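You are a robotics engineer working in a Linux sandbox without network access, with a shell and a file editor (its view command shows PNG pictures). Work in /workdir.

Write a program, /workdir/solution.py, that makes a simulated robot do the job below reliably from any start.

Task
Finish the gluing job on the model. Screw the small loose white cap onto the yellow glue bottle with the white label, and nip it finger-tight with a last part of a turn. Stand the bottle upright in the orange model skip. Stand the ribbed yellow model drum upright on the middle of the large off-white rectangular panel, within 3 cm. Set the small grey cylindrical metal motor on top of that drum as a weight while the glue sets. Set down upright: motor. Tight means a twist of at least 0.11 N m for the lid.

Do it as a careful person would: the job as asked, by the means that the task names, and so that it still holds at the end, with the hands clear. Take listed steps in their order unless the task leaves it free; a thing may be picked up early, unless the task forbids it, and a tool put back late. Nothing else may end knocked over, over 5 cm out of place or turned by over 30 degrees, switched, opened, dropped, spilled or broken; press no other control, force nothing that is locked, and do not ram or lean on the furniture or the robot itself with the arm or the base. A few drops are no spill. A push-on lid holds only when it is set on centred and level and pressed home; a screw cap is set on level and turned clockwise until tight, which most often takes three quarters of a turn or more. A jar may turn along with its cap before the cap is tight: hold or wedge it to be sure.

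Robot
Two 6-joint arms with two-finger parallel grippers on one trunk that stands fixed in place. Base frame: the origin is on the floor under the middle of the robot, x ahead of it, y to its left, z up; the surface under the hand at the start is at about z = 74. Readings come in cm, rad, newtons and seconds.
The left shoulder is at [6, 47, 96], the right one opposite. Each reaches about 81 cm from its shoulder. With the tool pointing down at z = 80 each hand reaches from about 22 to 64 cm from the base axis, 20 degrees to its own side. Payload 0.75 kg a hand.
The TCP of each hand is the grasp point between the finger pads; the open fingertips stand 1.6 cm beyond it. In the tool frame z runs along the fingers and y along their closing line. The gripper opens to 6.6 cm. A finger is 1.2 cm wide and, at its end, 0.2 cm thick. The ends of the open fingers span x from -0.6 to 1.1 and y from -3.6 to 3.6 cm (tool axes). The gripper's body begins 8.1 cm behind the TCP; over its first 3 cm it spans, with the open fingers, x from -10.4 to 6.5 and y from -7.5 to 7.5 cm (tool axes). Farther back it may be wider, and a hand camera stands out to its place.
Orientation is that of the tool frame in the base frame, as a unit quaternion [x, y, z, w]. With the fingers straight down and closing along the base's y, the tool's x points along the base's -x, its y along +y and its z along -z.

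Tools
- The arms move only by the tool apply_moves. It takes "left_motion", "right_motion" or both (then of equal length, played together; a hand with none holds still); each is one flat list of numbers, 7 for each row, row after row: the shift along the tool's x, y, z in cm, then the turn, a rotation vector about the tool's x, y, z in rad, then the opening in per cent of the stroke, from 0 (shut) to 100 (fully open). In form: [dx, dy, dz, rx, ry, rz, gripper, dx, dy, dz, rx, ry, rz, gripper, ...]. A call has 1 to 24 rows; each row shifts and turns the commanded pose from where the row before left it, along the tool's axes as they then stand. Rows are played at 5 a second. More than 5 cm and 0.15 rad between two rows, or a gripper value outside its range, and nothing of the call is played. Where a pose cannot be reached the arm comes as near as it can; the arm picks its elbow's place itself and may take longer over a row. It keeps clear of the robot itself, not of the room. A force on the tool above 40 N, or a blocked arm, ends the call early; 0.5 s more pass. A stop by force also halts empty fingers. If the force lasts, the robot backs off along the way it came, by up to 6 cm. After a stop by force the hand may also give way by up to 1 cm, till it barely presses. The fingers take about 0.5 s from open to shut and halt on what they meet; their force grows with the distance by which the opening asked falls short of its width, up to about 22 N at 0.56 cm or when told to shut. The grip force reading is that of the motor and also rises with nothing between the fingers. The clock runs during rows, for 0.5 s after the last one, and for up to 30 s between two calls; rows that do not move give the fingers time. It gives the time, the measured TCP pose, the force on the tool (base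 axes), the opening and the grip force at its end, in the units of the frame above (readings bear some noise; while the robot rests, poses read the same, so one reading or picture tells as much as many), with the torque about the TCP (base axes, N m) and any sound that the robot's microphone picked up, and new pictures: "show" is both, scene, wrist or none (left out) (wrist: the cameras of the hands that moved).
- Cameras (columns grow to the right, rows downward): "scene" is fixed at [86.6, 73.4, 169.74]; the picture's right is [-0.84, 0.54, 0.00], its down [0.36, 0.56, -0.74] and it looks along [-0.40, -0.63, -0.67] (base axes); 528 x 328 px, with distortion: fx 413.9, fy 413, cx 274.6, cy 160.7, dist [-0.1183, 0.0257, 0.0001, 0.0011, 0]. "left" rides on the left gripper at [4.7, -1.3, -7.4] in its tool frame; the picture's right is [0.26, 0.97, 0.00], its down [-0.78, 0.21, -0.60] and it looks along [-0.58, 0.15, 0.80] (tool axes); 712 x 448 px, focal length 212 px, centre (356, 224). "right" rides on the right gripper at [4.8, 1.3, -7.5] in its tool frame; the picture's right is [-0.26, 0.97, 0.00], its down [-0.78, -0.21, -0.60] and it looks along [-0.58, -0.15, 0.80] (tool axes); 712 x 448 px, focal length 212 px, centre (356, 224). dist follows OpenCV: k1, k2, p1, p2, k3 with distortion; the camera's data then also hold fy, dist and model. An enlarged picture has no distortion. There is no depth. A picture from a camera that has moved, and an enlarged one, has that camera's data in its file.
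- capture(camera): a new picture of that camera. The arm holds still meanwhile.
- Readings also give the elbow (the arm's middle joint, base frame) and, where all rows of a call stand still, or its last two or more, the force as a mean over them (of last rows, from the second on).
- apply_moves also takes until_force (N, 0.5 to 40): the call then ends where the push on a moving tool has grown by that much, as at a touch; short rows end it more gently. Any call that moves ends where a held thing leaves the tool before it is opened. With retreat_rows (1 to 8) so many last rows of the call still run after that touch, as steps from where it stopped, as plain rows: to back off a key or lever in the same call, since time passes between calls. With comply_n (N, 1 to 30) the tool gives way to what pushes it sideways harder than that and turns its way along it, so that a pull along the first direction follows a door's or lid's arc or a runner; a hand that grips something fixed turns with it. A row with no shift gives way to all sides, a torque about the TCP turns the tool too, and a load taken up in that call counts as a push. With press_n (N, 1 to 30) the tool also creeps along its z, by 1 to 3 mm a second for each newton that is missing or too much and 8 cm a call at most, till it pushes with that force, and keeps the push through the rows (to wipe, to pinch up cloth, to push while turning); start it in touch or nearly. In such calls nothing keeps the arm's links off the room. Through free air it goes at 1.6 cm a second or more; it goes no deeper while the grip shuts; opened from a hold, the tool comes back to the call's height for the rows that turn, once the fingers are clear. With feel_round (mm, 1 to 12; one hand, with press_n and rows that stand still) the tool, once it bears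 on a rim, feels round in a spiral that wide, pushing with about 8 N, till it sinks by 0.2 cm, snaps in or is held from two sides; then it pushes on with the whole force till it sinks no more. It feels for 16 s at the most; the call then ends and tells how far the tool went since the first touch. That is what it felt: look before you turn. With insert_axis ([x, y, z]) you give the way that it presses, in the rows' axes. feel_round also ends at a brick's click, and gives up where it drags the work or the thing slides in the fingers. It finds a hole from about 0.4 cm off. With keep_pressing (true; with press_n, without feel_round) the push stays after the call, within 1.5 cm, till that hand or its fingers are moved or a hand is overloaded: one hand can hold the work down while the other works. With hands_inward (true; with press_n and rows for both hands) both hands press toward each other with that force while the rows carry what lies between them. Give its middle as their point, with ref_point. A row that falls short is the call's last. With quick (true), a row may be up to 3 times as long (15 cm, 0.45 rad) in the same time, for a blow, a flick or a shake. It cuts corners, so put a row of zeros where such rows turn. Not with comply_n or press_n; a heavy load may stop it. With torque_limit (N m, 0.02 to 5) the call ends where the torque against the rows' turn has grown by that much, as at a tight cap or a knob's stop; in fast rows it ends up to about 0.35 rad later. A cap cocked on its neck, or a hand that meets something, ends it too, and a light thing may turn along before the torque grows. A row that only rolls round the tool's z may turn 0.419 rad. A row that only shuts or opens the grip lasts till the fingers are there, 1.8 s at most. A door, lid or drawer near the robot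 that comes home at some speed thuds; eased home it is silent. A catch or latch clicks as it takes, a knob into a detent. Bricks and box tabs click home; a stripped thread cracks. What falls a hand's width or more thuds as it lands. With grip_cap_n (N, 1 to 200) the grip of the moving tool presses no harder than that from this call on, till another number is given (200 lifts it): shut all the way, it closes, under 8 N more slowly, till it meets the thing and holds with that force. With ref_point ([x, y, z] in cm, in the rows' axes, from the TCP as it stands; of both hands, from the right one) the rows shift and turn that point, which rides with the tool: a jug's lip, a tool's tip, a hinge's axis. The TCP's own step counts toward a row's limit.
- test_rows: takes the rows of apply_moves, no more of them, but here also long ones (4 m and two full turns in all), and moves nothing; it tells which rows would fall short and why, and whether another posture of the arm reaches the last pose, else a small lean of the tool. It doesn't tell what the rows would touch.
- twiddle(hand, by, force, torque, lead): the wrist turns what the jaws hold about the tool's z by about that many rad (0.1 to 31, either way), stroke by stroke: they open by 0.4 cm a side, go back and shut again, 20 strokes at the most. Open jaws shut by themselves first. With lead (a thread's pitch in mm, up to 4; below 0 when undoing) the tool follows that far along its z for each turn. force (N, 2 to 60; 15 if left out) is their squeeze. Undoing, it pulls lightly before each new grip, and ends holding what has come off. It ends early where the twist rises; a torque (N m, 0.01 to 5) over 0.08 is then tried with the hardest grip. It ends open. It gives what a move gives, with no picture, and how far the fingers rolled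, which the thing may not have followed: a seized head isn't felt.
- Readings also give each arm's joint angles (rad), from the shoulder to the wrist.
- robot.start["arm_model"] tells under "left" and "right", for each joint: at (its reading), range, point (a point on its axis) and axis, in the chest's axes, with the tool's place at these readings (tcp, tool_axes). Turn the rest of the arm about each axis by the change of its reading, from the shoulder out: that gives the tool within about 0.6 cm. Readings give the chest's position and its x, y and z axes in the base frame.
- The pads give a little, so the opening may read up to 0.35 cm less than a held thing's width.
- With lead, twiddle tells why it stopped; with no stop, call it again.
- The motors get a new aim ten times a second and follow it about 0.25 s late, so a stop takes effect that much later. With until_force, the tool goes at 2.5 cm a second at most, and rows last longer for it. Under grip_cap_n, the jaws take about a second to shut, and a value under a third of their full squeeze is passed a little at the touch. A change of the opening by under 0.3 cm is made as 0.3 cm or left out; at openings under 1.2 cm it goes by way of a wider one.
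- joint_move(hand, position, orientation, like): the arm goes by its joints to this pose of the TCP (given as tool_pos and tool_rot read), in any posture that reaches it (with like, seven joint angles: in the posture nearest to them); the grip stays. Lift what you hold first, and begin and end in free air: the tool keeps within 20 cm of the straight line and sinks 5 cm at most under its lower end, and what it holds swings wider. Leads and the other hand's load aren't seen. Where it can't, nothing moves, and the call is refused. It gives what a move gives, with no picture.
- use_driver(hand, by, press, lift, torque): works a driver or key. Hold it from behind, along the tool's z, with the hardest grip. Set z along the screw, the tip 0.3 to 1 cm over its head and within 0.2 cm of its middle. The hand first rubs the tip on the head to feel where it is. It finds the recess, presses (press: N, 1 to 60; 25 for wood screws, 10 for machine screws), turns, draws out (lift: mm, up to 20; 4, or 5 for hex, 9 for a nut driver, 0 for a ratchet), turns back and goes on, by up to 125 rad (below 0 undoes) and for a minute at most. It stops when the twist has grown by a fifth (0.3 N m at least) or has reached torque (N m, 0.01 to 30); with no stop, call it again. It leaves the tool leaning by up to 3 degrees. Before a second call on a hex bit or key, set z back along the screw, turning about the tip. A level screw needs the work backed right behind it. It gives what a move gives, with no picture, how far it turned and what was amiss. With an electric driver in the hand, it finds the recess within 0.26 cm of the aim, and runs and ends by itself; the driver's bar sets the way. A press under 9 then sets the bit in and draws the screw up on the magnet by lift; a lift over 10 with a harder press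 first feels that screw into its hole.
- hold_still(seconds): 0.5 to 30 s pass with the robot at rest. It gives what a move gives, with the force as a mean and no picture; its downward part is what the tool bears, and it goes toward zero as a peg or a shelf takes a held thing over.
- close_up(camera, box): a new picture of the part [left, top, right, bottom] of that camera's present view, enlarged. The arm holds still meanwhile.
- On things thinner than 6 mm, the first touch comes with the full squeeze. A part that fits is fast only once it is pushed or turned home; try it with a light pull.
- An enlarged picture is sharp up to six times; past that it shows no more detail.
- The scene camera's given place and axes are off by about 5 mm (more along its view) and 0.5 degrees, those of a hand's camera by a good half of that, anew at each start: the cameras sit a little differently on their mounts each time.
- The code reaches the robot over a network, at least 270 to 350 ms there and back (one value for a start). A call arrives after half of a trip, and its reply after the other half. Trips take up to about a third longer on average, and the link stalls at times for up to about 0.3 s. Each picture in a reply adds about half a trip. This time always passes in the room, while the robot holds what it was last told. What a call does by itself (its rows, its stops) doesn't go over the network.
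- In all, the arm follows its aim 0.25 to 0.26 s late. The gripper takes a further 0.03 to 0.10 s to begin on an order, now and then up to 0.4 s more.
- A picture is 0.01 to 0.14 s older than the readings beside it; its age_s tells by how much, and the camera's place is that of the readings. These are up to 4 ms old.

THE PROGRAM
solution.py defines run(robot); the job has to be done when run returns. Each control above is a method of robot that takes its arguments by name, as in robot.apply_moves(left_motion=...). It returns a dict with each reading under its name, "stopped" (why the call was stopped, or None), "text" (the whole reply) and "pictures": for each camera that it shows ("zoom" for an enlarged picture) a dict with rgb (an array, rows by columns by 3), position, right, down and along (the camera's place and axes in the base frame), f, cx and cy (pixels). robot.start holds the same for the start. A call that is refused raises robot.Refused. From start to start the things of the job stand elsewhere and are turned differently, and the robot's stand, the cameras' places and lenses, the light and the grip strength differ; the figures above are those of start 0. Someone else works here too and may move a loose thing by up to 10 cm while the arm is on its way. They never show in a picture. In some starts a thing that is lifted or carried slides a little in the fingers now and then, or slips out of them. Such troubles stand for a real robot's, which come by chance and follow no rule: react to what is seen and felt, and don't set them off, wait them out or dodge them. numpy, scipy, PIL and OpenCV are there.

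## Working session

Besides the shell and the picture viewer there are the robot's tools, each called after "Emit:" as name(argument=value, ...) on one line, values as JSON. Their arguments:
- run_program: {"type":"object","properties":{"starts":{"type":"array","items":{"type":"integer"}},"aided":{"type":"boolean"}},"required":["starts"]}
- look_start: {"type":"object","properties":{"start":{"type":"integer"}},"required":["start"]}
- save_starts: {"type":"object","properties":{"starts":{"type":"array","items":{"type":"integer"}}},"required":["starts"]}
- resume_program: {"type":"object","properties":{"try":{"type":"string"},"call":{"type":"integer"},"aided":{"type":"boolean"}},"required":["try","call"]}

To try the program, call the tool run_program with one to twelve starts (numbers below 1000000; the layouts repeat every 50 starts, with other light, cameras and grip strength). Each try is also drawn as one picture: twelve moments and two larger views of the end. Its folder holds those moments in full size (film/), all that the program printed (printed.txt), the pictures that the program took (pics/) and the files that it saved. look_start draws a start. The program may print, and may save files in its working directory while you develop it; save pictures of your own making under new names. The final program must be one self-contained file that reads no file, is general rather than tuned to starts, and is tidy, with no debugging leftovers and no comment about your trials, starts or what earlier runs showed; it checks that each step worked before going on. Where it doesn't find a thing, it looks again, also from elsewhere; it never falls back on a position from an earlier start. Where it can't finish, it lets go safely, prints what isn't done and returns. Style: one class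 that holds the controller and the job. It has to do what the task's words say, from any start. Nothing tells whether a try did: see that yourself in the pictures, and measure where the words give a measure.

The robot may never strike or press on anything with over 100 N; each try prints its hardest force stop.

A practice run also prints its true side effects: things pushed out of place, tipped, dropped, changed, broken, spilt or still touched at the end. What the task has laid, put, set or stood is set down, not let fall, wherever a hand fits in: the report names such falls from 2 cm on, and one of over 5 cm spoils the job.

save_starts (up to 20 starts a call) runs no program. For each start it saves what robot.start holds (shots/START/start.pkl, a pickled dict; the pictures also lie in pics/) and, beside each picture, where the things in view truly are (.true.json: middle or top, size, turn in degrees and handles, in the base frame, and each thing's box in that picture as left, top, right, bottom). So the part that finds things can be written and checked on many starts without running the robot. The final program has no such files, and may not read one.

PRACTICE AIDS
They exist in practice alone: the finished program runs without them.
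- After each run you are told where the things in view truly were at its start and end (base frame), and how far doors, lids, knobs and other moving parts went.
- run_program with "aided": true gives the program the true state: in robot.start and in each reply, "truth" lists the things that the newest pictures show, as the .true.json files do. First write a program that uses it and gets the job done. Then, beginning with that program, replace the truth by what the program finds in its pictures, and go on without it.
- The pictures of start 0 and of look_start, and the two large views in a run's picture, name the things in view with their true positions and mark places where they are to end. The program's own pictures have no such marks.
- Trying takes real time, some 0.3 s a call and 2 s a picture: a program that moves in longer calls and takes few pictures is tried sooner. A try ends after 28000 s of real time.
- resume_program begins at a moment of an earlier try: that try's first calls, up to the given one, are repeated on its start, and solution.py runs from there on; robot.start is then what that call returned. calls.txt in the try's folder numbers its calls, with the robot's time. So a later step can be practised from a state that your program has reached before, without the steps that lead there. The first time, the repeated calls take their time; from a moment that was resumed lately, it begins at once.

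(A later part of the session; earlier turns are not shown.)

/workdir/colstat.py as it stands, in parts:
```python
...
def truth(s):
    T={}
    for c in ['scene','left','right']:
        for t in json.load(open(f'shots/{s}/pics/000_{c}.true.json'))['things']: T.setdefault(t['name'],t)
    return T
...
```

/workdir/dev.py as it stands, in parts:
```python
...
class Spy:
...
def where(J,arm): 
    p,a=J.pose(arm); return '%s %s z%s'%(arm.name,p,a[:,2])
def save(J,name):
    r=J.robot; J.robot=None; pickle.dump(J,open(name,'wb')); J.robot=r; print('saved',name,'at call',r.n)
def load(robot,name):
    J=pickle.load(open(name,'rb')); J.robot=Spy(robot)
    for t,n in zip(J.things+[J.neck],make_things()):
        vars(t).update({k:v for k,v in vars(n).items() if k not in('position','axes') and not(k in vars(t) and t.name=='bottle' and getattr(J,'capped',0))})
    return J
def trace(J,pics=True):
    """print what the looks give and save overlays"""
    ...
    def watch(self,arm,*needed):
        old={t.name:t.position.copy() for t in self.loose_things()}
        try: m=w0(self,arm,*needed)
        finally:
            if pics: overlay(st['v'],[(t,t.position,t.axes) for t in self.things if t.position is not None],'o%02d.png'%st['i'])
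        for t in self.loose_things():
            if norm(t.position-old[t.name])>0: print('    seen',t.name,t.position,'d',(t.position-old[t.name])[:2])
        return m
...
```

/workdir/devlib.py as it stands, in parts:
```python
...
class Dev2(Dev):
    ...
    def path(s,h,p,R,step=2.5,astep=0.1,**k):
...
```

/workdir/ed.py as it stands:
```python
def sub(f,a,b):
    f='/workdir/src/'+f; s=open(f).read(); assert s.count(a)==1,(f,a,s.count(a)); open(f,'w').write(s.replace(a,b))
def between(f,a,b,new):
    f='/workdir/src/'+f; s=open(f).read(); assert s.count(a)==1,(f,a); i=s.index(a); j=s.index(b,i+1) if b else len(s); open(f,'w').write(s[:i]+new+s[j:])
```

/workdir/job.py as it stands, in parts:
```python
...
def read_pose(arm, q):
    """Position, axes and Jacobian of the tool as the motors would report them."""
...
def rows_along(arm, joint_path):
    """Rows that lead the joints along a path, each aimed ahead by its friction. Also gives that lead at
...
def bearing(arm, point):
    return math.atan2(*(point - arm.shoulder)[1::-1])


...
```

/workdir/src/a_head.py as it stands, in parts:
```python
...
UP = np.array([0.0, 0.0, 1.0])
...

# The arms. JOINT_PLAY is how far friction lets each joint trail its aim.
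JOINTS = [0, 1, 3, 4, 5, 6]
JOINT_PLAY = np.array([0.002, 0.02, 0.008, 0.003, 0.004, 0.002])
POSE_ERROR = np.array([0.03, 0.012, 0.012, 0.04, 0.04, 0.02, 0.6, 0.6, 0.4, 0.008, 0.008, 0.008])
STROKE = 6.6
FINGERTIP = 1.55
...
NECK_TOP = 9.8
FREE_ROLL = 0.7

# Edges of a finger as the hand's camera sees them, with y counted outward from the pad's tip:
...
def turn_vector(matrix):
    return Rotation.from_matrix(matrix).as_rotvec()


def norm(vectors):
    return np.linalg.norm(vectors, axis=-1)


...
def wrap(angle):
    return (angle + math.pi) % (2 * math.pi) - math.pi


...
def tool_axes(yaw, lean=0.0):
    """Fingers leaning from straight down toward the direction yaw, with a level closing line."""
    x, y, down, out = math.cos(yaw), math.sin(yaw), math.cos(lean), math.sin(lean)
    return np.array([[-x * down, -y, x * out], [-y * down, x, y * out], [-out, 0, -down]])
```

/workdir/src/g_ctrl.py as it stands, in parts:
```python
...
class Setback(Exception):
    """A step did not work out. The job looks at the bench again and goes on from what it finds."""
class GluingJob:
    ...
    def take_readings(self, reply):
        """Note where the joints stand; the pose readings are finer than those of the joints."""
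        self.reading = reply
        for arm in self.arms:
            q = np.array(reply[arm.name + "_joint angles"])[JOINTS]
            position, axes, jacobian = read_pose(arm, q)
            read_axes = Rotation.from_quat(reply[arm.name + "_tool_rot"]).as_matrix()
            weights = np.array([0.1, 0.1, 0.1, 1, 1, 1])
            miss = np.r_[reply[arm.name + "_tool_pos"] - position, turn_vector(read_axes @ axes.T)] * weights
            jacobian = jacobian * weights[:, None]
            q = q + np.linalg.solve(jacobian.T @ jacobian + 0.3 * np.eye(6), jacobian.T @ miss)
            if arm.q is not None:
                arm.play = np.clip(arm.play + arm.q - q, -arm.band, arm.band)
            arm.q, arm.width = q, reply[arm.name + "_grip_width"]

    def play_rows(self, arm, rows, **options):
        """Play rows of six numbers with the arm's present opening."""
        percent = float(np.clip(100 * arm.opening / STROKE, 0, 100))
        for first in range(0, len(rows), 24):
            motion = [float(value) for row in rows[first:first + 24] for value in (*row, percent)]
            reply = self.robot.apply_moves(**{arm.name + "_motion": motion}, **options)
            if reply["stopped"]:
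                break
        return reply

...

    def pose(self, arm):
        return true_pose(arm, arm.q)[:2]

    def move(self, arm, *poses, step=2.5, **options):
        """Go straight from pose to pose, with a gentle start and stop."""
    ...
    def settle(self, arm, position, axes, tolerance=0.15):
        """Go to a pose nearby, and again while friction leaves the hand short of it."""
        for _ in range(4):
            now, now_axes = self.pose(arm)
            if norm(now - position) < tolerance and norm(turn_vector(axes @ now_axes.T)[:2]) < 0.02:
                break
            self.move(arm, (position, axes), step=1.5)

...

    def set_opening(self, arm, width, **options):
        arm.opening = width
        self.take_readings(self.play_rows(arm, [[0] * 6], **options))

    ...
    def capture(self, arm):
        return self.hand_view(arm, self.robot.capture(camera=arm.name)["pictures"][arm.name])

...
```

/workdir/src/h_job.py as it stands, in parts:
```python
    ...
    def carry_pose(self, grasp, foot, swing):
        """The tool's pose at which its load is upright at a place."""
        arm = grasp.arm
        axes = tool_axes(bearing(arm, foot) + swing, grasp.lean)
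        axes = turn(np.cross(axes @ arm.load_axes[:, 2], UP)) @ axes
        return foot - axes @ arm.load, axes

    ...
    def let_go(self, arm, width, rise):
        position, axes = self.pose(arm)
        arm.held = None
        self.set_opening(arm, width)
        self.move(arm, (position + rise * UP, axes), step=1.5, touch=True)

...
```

Emit:
resume_program(try="019_start3", call=86, aided=true)

```text
start 3: the program ran to its end; ended at 329 s after 70 calls; force stops 0; side effects: glue yellow is still touched; glue yellow/cap is still touched; picture: runs/021_start3/film.png
truly, at the start (base frame, cm): glue bottle middle [39.7, -16.7, 78.9], turned -26.0 degrees; model skip middle [50.1, -16.8, 76.3], turned 12.0 degrees; yellow model drum middle [45.5, -28.3, 77.1], turned 31.0 degrees; spare floor panel middle [45.3, 24.5, 74.4], turned -180.0 degrees; drive motor middle [35.9, 10.4, 76.8], turned -97.0 degrees; lid middle [49.0, 2.0, 74.8], turned -90.0 degrees
truly, at the end (base frame, cm): glue bottle middle [39.6, -16.6, 78.9], turned -18.0 degrees; model skip middle [50.1, -16.8, 76.3], turned 12.0 degrees; yellow model drum middle [45.5, -28.3, 77.1], turned 31.0 degrees; spare floor panel middle [45.3, 24.5, 74.4], turned -180.0 degrees; drive motor middle [35.9, 10.4, 76.8], turned -97.0 degrees; lid middle [39.7, -16.7, 83.7], turned -158.0 degrees; stray screw middle [53.2, -25.7, 74.2], turned -106.0 degrees; model timber middle [66.0, -27.5, 74.7], turned -104.0 degrees; yellow duster middle [67.3, -4.4, 74.0], its own corners [[57.3, 6.0, 74.1], [56.7, -13.8, 74.1], [76.6, -14.4, 74.2], [77.2, 5.3, 74.1]], 100% lying open; model timber middle [63.5, -33.8, 74.7], turned -85.0 degrees; cup of nuts middle [70.5, -18.5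, 77.0], turned -90.0 degrees; model timber middle [65.0, -36.0, 74.7], turned -86.0 degrees; spare wheel middle [57.0, -44.5, 75.1], turned -90.0 degrees; paint brush middle [66.4, 9.1, 74.5], turned 5.0 degrees; model pallet middle [67.5, -45.5, 74.5], turned -99.0 degrees; orange battery middle [81.0, -11.0, 75.0], turned -96.0 degrees
.6
   down cap [0.2  0.07 9.97] Fz 15.7 | 83.8 0 [0.2 0. ] t 207.0
   >> right joints allow a turn about the tool's z of: [1.745, -4.189] | the right tool went since the first touch: [-0.42, 0.02, -0.95] | stopped in row 3 (right hand): it sank and bears again, or is held from two sides; the commanded pose is now the measured one
   felt cap [-0.14  0.1   9.04] Fz 3.6 | 82.8 1 [0.  0.1] t 218.0
(0, 0.15) over cap [ 0.24  0.06 10.3 ] Fz 5.7 | 84.1 1 [ 0.3 -0.1] t 223.6
   down cap [0.41 0.15 9.96] Fz 15.8 | 83.7 2 [ 0.4 -0.1] t 226.2
   >> right joints allow a turn about the tool's z of: [1.745, -4.189] | the right tool went since the first touch: [-0.03, 0.06, -0.09]
   felt cap [0.39 0.2  9.85] Fz 11.7 | 83.6 6 [ 0.5 -0.1] t 243.8
(-0.2, 0) over cap [-0.28  0.01 10.14] Fz 6.1 | 83.8 6 [-0.2 -0.1] t 248.9
   down cap [-0.06  0.16 10.05] Fz 14.5 | 83.7 6 [-0.1  0.1] t 251.4
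   >> right joints allow a turn about the tool's z of: [1.745, -4.189] | the right tool went since the first touch: [0.23, 0.11, -1.11] | stopped in row 3 (right hand): it sank and bears again, or is held from two sides; the commanded pose is now the measured one
   felt cap [0.21 0.24 8.96] Fz 3.9 | 82.8 1 [0.  0.1] t 264.4
(0, -0.25) over cap [ 0.01 -0.24 10.24] Fz 6.3 | 84.0 1 [ 0.1 -0.3] t 270.2
   down cap [ 0.13 -0.16  9.97] Fz 14.5 | 83.8 1 [ 0.1 -0.3] t 272.6
   >> right joints allow a turn about the tool's z of: [1.745, -4.363] | the right tool went since the first touch: [-0.04, 0.47, -0.98] | stopped in row 3 (right hand): it sank and bears again, or is held from two sides; the commanded pose is now the measured one
   felt cap [0.15 0.3  8.97] Fz 3.9 | 82.8 1 [0. 0.] t 284.4
(0.3, 0) over cap [ 0.38 -0.02 10.39] Fz 6.5 | 84.1 1 [ 0.4 -0.2] t 290.0
   down cap [0.37 0.04 9.97] Fz 17.7 | 83.8 1 [ 0.4 -0.2] t 292.5
   >> right joints allow a turn about the tool's z of: [1.745, -4.189] | the right tool went since the first touch: [-0.08, 0.08, -0.05]
   felt cap [0.32 0.15 9.9 ] Fz 15.2 | 83.7 3 [0.5 0. ] t 310.2
(-0.25, 0.25) over cap [-0.19  0.17 10.03] Fz 3.8 | 83.8 3 [0.  0.3] t 315.4
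   down cap [0.1  0.43 9.99] Fz 18.1 | 83.8 2 [0.1 0.4] t 317.7
   >> right joints allow a turn about the tool's z of: [1.745, -4.189] | the right tool went since the first touch: [-0.33, -0.69, -0.96] | stopped in row 3 (right hand): it sank and bears again, or is held from two sides; the commanded pose is now the measured one
   felt cap [-0.2  -0.2   9.05] Fz 3.6 | 82.8 1 [ 0.1 -0.1] t 327.7
```

```bash
cd /workdir && head -16 runs/021_start3/printed.txt | cut -c1-260; ls runs | tail -3; cat src/i_cap.py | wc -l
```

```text
(0, 0) over cap [ 0.08 -0.04 10.36] Fz 7.3 | 84.2 1 [ 0.1 -0.1] t 168.9
   down cap [0.09 0.   9.93] Fz 15.6 | 83.8 1 [0.1 0. ] t 171.3
   >> right joints allow a turn about the tool's z of: [1.745, -4.189] | the right tool went since the first touch: [-0.17, -0.05, -0.94] | stopped in row 3 (right hand): it sank and bears again, or is held from two sides; the commanded pose is now the measure
   felt cap [-0.04 -0.06  9.01] Fz 4.2 | 82.8 1 [0. 0.] t 177.7
(0, 0) over cap [-0.18 -0.05 10.11] Fz 5.7 | 83.9 0 [-0.1 -0.1] t 183.4
   down cap [-0.   -0.06  9.22] Fz 6.9 | 83.0 0 [0. 0.] t 185.9
(0, 0) over cap [-0.07  0.   10.26] Fz 5.2 | 84.0 0 [-0.1  0.1] t 191.6
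   down cap [-0.02  0.04  9.96] Fz 12.3 | 83.8 0 [-0.1  0. ] t 194.1
   >> right joints allow a turn about the tool's z of: [1.745, -4.189] | the right tool went since the first touch: [-0.08, -0.1, -0.95] | stopped in row 3 (right hand): it sank and bears again, or is held from two sides; the commanded pose is now the measured
   felt cap [-0.07 -0.06  9.01] Fz 3.8 | 82.8 0 [0. 0.] t 199.1
(0.15, 0) over cap [ 0.04 -0.07 10.08] Fz 5.9 | 83.9 0 [ 0.1 -0.1] t 204.6
   down cap [0.2  0.07 9.97] Fz 15.7 | 83.8 0 [0.2 0. ] t 207.0
   >> right joints allow a turn about the tool's z of: [1.745, -4.189] | the right tool went since the first touch: [-0.42, 0.02, -0.95] | stopped in row 3 (right hand): it sank and bears again, or is held from two sides; the commanded pose is now the measured
   felt cap [-0.14  0.1   9.04] Fz 3.6 | 82.8 1 [0.  0.1] t 218.0
(0, 0.15) over cap [ 0.24  0.06 10.3 ] Fz 5.7 | 84.1 1 [ 0.3 -0.1] t 223.6
   down cap [0.41 0.15 9.96] Fz 15.8 | 83.7 2 [ 0.4 -0.1] t 226.2
019_start3
020_start3
021_start3
80
```

```bash
cd /workdir && python3 - <<'EOF'
from ed import *
sub('a_head.py','''# The arms. JOINT_PLAY is how far friction lets each joint trail its aim.''','''# The arms. JOINT_PLAY is how far friction lets each joint trail its aim, SAG how far weight pulls it past.''')
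sub('a_head.py','POSE_ERROR =','SAG = np.array([0.0, 0.015, 0.005, 0.0, 0.0, 0.0])\nPOSE_ERROR =')
sub('a_head.py','FREE_ROLL = 0.7\n','CAP_DEPTH = 1.0\nFREE_ROLL = 0.6\nTIGHT = 0.15\n')
sub('g_ctrl.py','''                arm.play = np.clip(arm.play + arm.q - q, -arm.band, arm.band)''','''                arm.play = arm.play + arm.q - q''')
between('g_ctrl.py','    def play_rows(','    def pose(','''    def play_rows(self, arm, rows, aim=None, **options):
        """Play rows of six numbers with the arm's present opening. aim is where they lead the joints, and
        with what lead. Gives why the arm stopped early, or None."""
        percent = float(np.clip(100 * arm.opening / STROKE, 0, 100))
        for first in range(0, len(rows), 24):
            motion = [float(value) for row in rows[first:first + 24] for value in (*row, percent)]
            reply = self.robot.apply_moves(**{arm.name + "_motion": motion}, **options)
            if reply["stopped"]:
                break
        arm.q, arm.play = aim or (arm.q, arm.play)
        self.take_readings(reply)
        if reply["stopped"] or "press_n" in options:
            arm.play = SAG
        return reply["stopped"]

    def follow(self, arm, joint_path, touch=False, **options):
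        """Lead the joints along a path; in a short move through free air, learn their friction.
        Gives why the arm stopped early, or None."""
        rows, play, run = rows_along(arm, joint_path)
        reversed_, short = play * arm.play < -0.5 * arm.band ** 2, np.abs(joint_path - arm.q).max() < 0.25
        stopped = self.play_rows(arm, rows, (joint_path[-1], play), **options)
        if not stopped and not touch:
            shortfall = (joint_path[-1] - arm.q) * np.sign(run) * reversed_ * short
            arm.band = np.clip(arm.band + 0.3 * shortfall, 0.5 * JOINT_PLAY, 1.8 * JOINT_PLAY)
            arm.play = np.where(np.abs(run) > 0.002, np.sign(run) * arm.band, np.clip(arm.play, -arm.band, arm.band))
        return stopped

    def relax(self, arm):
        """Take the push off a hand that bears on something."""
        (position, axes, _), (goal, goal_axes, _) = read_pose(arm, arm.q + arm.play), read_pose(arm, arm.q)
        row = np.r_[(goal - position) @ axes, turn_vector(axes.T @ goal_axes)] / 2
        self.play_rows(arm, [row, row], (arm.q, np.zeros(6)))

    def roll(self, arm, angle, step, **options):
        """Turn the last joint alone. Gives why it stopped early, or None."""
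        count = math.ceil(abs(angle) / step)
        aim = arm.q + [0, 0, 0, 0, 0, angle], arm.play
        return self.play_rows(arm, [[0, 0, 0, 0, 0, angle / count]] * count, aim, **options)

''')
sub('g_ctrl.py','''    def set_opening(self, arm, width, **options):
        arm.opening = width
        self.take_readings(self.play_rows(arm, [[0] * 6], **options))''','''    def set_opening(self, arm, width):
        arm.opening = width
        self.play_rows(arm, [[0] * 6])''')
sub('h_job.py','''        arm.held = None
        self.set_opening(arm, width)''','''        arm.held = None
        self.relax(arm)
        self.set_opening(arm, width)''')
EOF
cat >> src/i_cap.py <<'EOF'

    def set_cap_on(self, grasp):
        """Centre the cap just over the neck and feel it down onto the thread."""
        arm = grasp.arm

        def over_neck(gap):
            return self.carry_pose(grasp, self.bottle.position + (NECK_TOP + gap) * UP, grasp.swing)
        for attempt in range(12):
            self.move(arm, over_neck(0.4), step=0.6)
            self.watch(arm, self.bottle)
            if norm((self.cap.position - self.bottle.position)[:2]) < 0.18 + 0.02 * attempt:
                self.play_rows(arm, [[0] * 6] * 3, press_n=8, feel_round=4)
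                self.watch(arm, self.bottle)
                if self.cap.position[2] - self.bottle.position[2] < NECK_TOP - 0.6 * CAP_DEPTH:
                    return
            self.move(arm, over_neck(1.3), step=0.8, touch=True)
        raise Setback("the cap did not go onto the neck")

    def tighten(self, grasp):
        """Turn the cap clockwise, stroke by stroke, till its twist stops the wrist; then nip it."""
        arm, foot = grasp.arm, self.bottle.position
        start = foot + (NECK_TOP - 0.7 + FINGERTIP) * UP, tool_axes(bearing(arm, foot) + grasp.swing)
        arm.held, turned = None, 0.0
        for stroke in range(14):
            self.relax(arm)
            self.set_opening(arm, 3.4)
            self.roll(arm, wrap(turn_vector(self.pose(arm)[1].T @ start[1])[2]), 0.3)
            self.settle(arm, *start, tolerance=0.3)
            self.set_opening(arm, 0.0)
            if abs(arm.width - 2 * self.cap.half[0]) > 0.4:
                raise Setback("the cap has left the neck")
            before = arm.q[5]
            stopped = self.roll(arm, 2 * FREE_ROLL, 0.1, torque_limit=TIGHT)
            turned += arm.q[5] - before
            yield stopped, turned
EOF
sh build.sh; cat > solution.py <<'EOF'
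import sys; sys.path.insert(0,'/workdir')
from dev import *
def run(robot):
    J=load(robot,'/workdir/runs/018_start3/J2.pkl'); trace(J); R=J.robot; R.n=73
    p,leave=J.p,J.leave; H,C=p.hold.arm,p.take.arm
    def st(tag):
        R.capture(camera=H.name); pos,ax=J.pose(C); c,b=R.truth['lid'],R.truth['glue bottle']
        print(tag,'call',R.n,'tip',pos+ax[:,2]*FINGERTIP-J.bottle.position,'Fz',J.reading['right_contact_force'][2],'T',J.reading['right_wrist_torque'][2],J.reading['left_wrist_torque'][2],'q6 %.3f'%C.q[5],'w',C.width,'|',c['foot_top_z'][0],c['yaw'],b['yaw'],b['centre'][:2])
    J.watch(C,J.bottle); J.set_cap_on(leave); st('on'); save(J,'J4.pkl'); n=0
    for stopped,turned in J.tighten(leave):
        st('%s %.2f'%(str(stopped)[:60],turned)); n+=bool(stopped)
        if n==3: break
    for i in range(3): J.roll(C,0.06,0.06); st('nip')
EOF
```

```text
(no output)
```

Emit:
resume_program(try="018_start3", call=73, aided=true)

```text
start 3: the program ran to its end; ended at 241 s after 53 calls; force stops 0; side effects: glue yellow is still touched; glue yellow/cap is still touched; picture: runs/022_start3/film.png
truly, at the start (base frame, cm): glue bottle middle [39.7, -16.7, 78.9], turned -26.0 degrees; model skip middle [50.1, -16.8, 76.3], turned 12.0 degrees; yellow model drum middle [45.5, -28.3, 77.1], turned 31.0 degrees; spare floor panel middle [45.3, 24.5, 74.4], turned -180.0 degrees; drive motor middle [35.9, 10.4, 76.8], turned -97.0 degrees; lid middle [49.0, 2.0, 74.8], turned -90.0 degrees
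truly, at the end (base frame, cm): glue bottle middle [39.8, -16.8, 78.9], turned -24.0 degrees; model skip middle [50.1, -16.8, 76.3], turned 12.0 degrees; yellow model drum middle [45.5, -28.3, 77.1], turned 31.0 degrees; spare floor panel middle [45.3, 24.5, 74.4], turned -180.0 degrees; drive motor middle [35.9, 10.4, 76.8], turned -97.0 degrees; lid middle [39.7, -16.8, 83.4], turned -75.0 degrees; model timber middle [66.0, -27.5, 74.7], turned -104.0 degrees; yellow duster middle [67.3, -4.4, 74.0], its own corners [[57.3, 6.0, 74.1], [56.7, -13.8, 74.1], [76.6, -14.4, 74.2], [77.2, 5.3, 74.1]], 100% lying open; model timber middle [63.5, -33.8, 74.7], turned -85.0 degrees; cup of nuts middle [70.5, -18.5, 77.0], turned -90.0 degrees; model timber middle [65.0, -36.0, 74.7], turned -86.0 degrees; spare wheel middle [57.0, -44.5, 75.1], turned -90.0 degrees; paint brush middle [66.4, 9.1, 74.5], turned 5.0 degrees; model pallet middle [67.5, -45.5, 74.5], turned -99.0 degrees; orange battery middle [81.0, -11.0, 75.0], turned -96.0 degrees; paint stirrer middle [69.1, 13.4, 74.4], turned -10.0 degrees
  look 1 call 74 right [ 39.53 -17.03  87.53] shift [ 0.   -0.    0.01] 0.0deg
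    load cap [ 0.23 -0.02  1.8 ] d [ 0. -0. -0.] tilt [ 0.13 -0.37] z 85.73 true [85.6, 87.2] 1 score 0.94 w 2.06
    seen bottle [ 39.27 -17.26  74.  ] d [-0.02 -0.15]
  look 2 call 76 right [ 39.43 -17.28  86.06] shift [-0.01 -0.04 -0.05] 0.1deg
    load cap [ 0.22 -0.03  1.82] d [-0.01 -0.01  0.02] tilt [0.02 0.25] z 84.24 true [84.1, 85.7] 0 score 0.74 w 2.06
    seen bottle [ 39.29 -17.21  74.  ] d [0.02 0.04]
  look 3 call 78 right [ 39.47 -17.24  84.74] shift [0.01 0.04 0.03] 0.1deg
    load cap [ 0.41 -0.02  1.58] d [ 0.19  0.01 -0.23] tilt [1.13 0.08] z 83.15 true [82.8, 84.4] 0 score 0.67 w 2.06
    seen bottle [ 39.34 -17.21  74.  ] d [ 0.05 -0.  ]
on call 79 tip [ 0.16 -0.02  9.2 ] Fz 13.0 T 0.07 0.12 q6 1.248 w 2.06 | 82.8 -167.0 -25.0 [39.7, -16.8]
saved J4.pkl at call 79
None 1.19 call 87 tip [-0.    0.07  8.91] Fz 0.5 T 0.02 -0.04 q6 2.415 w 2.06 | 82.8 125.0 -25.0 [39.8, -16.8]
None 2.38 call 93 tip [-0.01  0.03  8.8 ] Fz 4.2 T 0.1 -0.03 q6 2.422 w 2.02 | 82.7 56.0 -25.0 [39.8, -16.8]
None 3.57 call 101 tip [0.11 0.06 9.15] Fz -1.0 T -0.02 0.0 q6 2.420 w 2.04 | 82.7 -12.0 -25.0 [40.0, -16.7]
stopped in row 12 (right hand): the torque grew by the amoun 4.73 call 107 tip [0.09 0.01 9.12] Fz 1.6 T -0.18 0.08 q6 2.389 w 2.06 | 82.6 -76.0 -25.0 [39.9, -16.7]
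stopped in row 3 (right hand): the torque grew by the amount 4.77 call 113 tip [0.19 0.06 9.24] Fz 0.7 T -0.16 0.12 q6 1.277 w 2.07 | 82.6 -72.0 -24.0 [39.9, -16.7]
stopped in row 3 (right hand): the torque grew by the amount 4.85 call 120 tip [-0.03  0.03  9.34] Fz 1.3 T -0.24 0.11 q6 1.297 w 2.07 | 82.5 -74.0 -24.0 [39.8, -16.8]
nip call 122 tip [-0.04  0.03  9.34] Fz 0.5 T 0.3 -0.13 q6 1.309 w 2.07 | 82.5 -75.0 -23.0 [39.8, -16.7]
nip call 124 tip [-0.04  0.03  9.34] Fz -1.3 T 0.45 -0.33 q6 1.358 w 2.07 | 82.5 -75.0 -24.0 [39.8, -16.8]
nip call 126 tip [-0.05  0.04  9.34] Fz 0.1 T 0.48 -0.27 q6 1.420 w 2.07 | 82.5 -75.0 -24.0 [39.8, -16.8]
```

```bash
cd /workdir && head -14 runs/022_start3/printed.txt | cut -c1-200
```

```text
  look 1 call 74 right [ 39.53 -17.03  87.53] shift [ 0.   -0.    0.01] 0.0deg
    load cap [ 0.23 -0.02  1.8 ] d [ 0. -0. -0.] tilt [ 0.13 -0.37] z 85.73 true [85.6, 87.2] 1 score 0.94 w 2.06
    seen bottle [ 39.27 -17.26  74.  ] d [-0.02 -0.15]
  look 2 call 76 right [ 39.43 -17.28  86.06] shift [-0.01 -0.04 -0.05] 0.1deg
    load cap [ 0.22 -0.03  1.82] d [-0.01 -0.01  0.02] tilt [0.02 0.25] z 84.24 true [84.1, 85.7] 0 score 0.74 w 2.06
    seen bottle [ 39.29 -17.21  74.  ] d [0.02 0.04]
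  look 3 call 78 right [ 39.47 -17.24  84.74] shift [0.01 0.04 0.03] 0.1deg
    load cap [ 0.41 -0.02  1.58] d [ 0.19  0.01 -0.23] tilt [1.13 0.08] z 83.15 true [82.8, 84.4] 0 score 0.67 w 2.06
    seen bottle [ 39.34 -17.21  74.  ] d [ 0.05 -0.  ]
on call 79 tip [ 0.16 -0.02  9.2 ] Fz 13.0 T 0.07 0.12 q6 1.248 w 2.06 | 82.8 -167.0 -25.0 [39.7, -16.8]
saved J4.pkl at call 79
None 1.19 call 87 tip [-0.    0.07  8.91] Fz 0.5 T 0.02 -0.04 q6 2.415 w 2.06 | 82.8 125.0 -25.0 [39.8, -16.8]
None 2.38 call 93 tip [-0.01  0.03  8.8 ] Fz 4.2 T 0.1 -0.03 q6 2.422 w 2.02 | 82.7 56.0 -25.0 [39.8, -16.8]
None 3.57 call 101 tip [0.11 0.06 9.15] Fz -1.0 T -0.02 0.0 q6 2.420 w 2.04 | 82.7 -12.0 -25.0 [40.0, -16.7]
```

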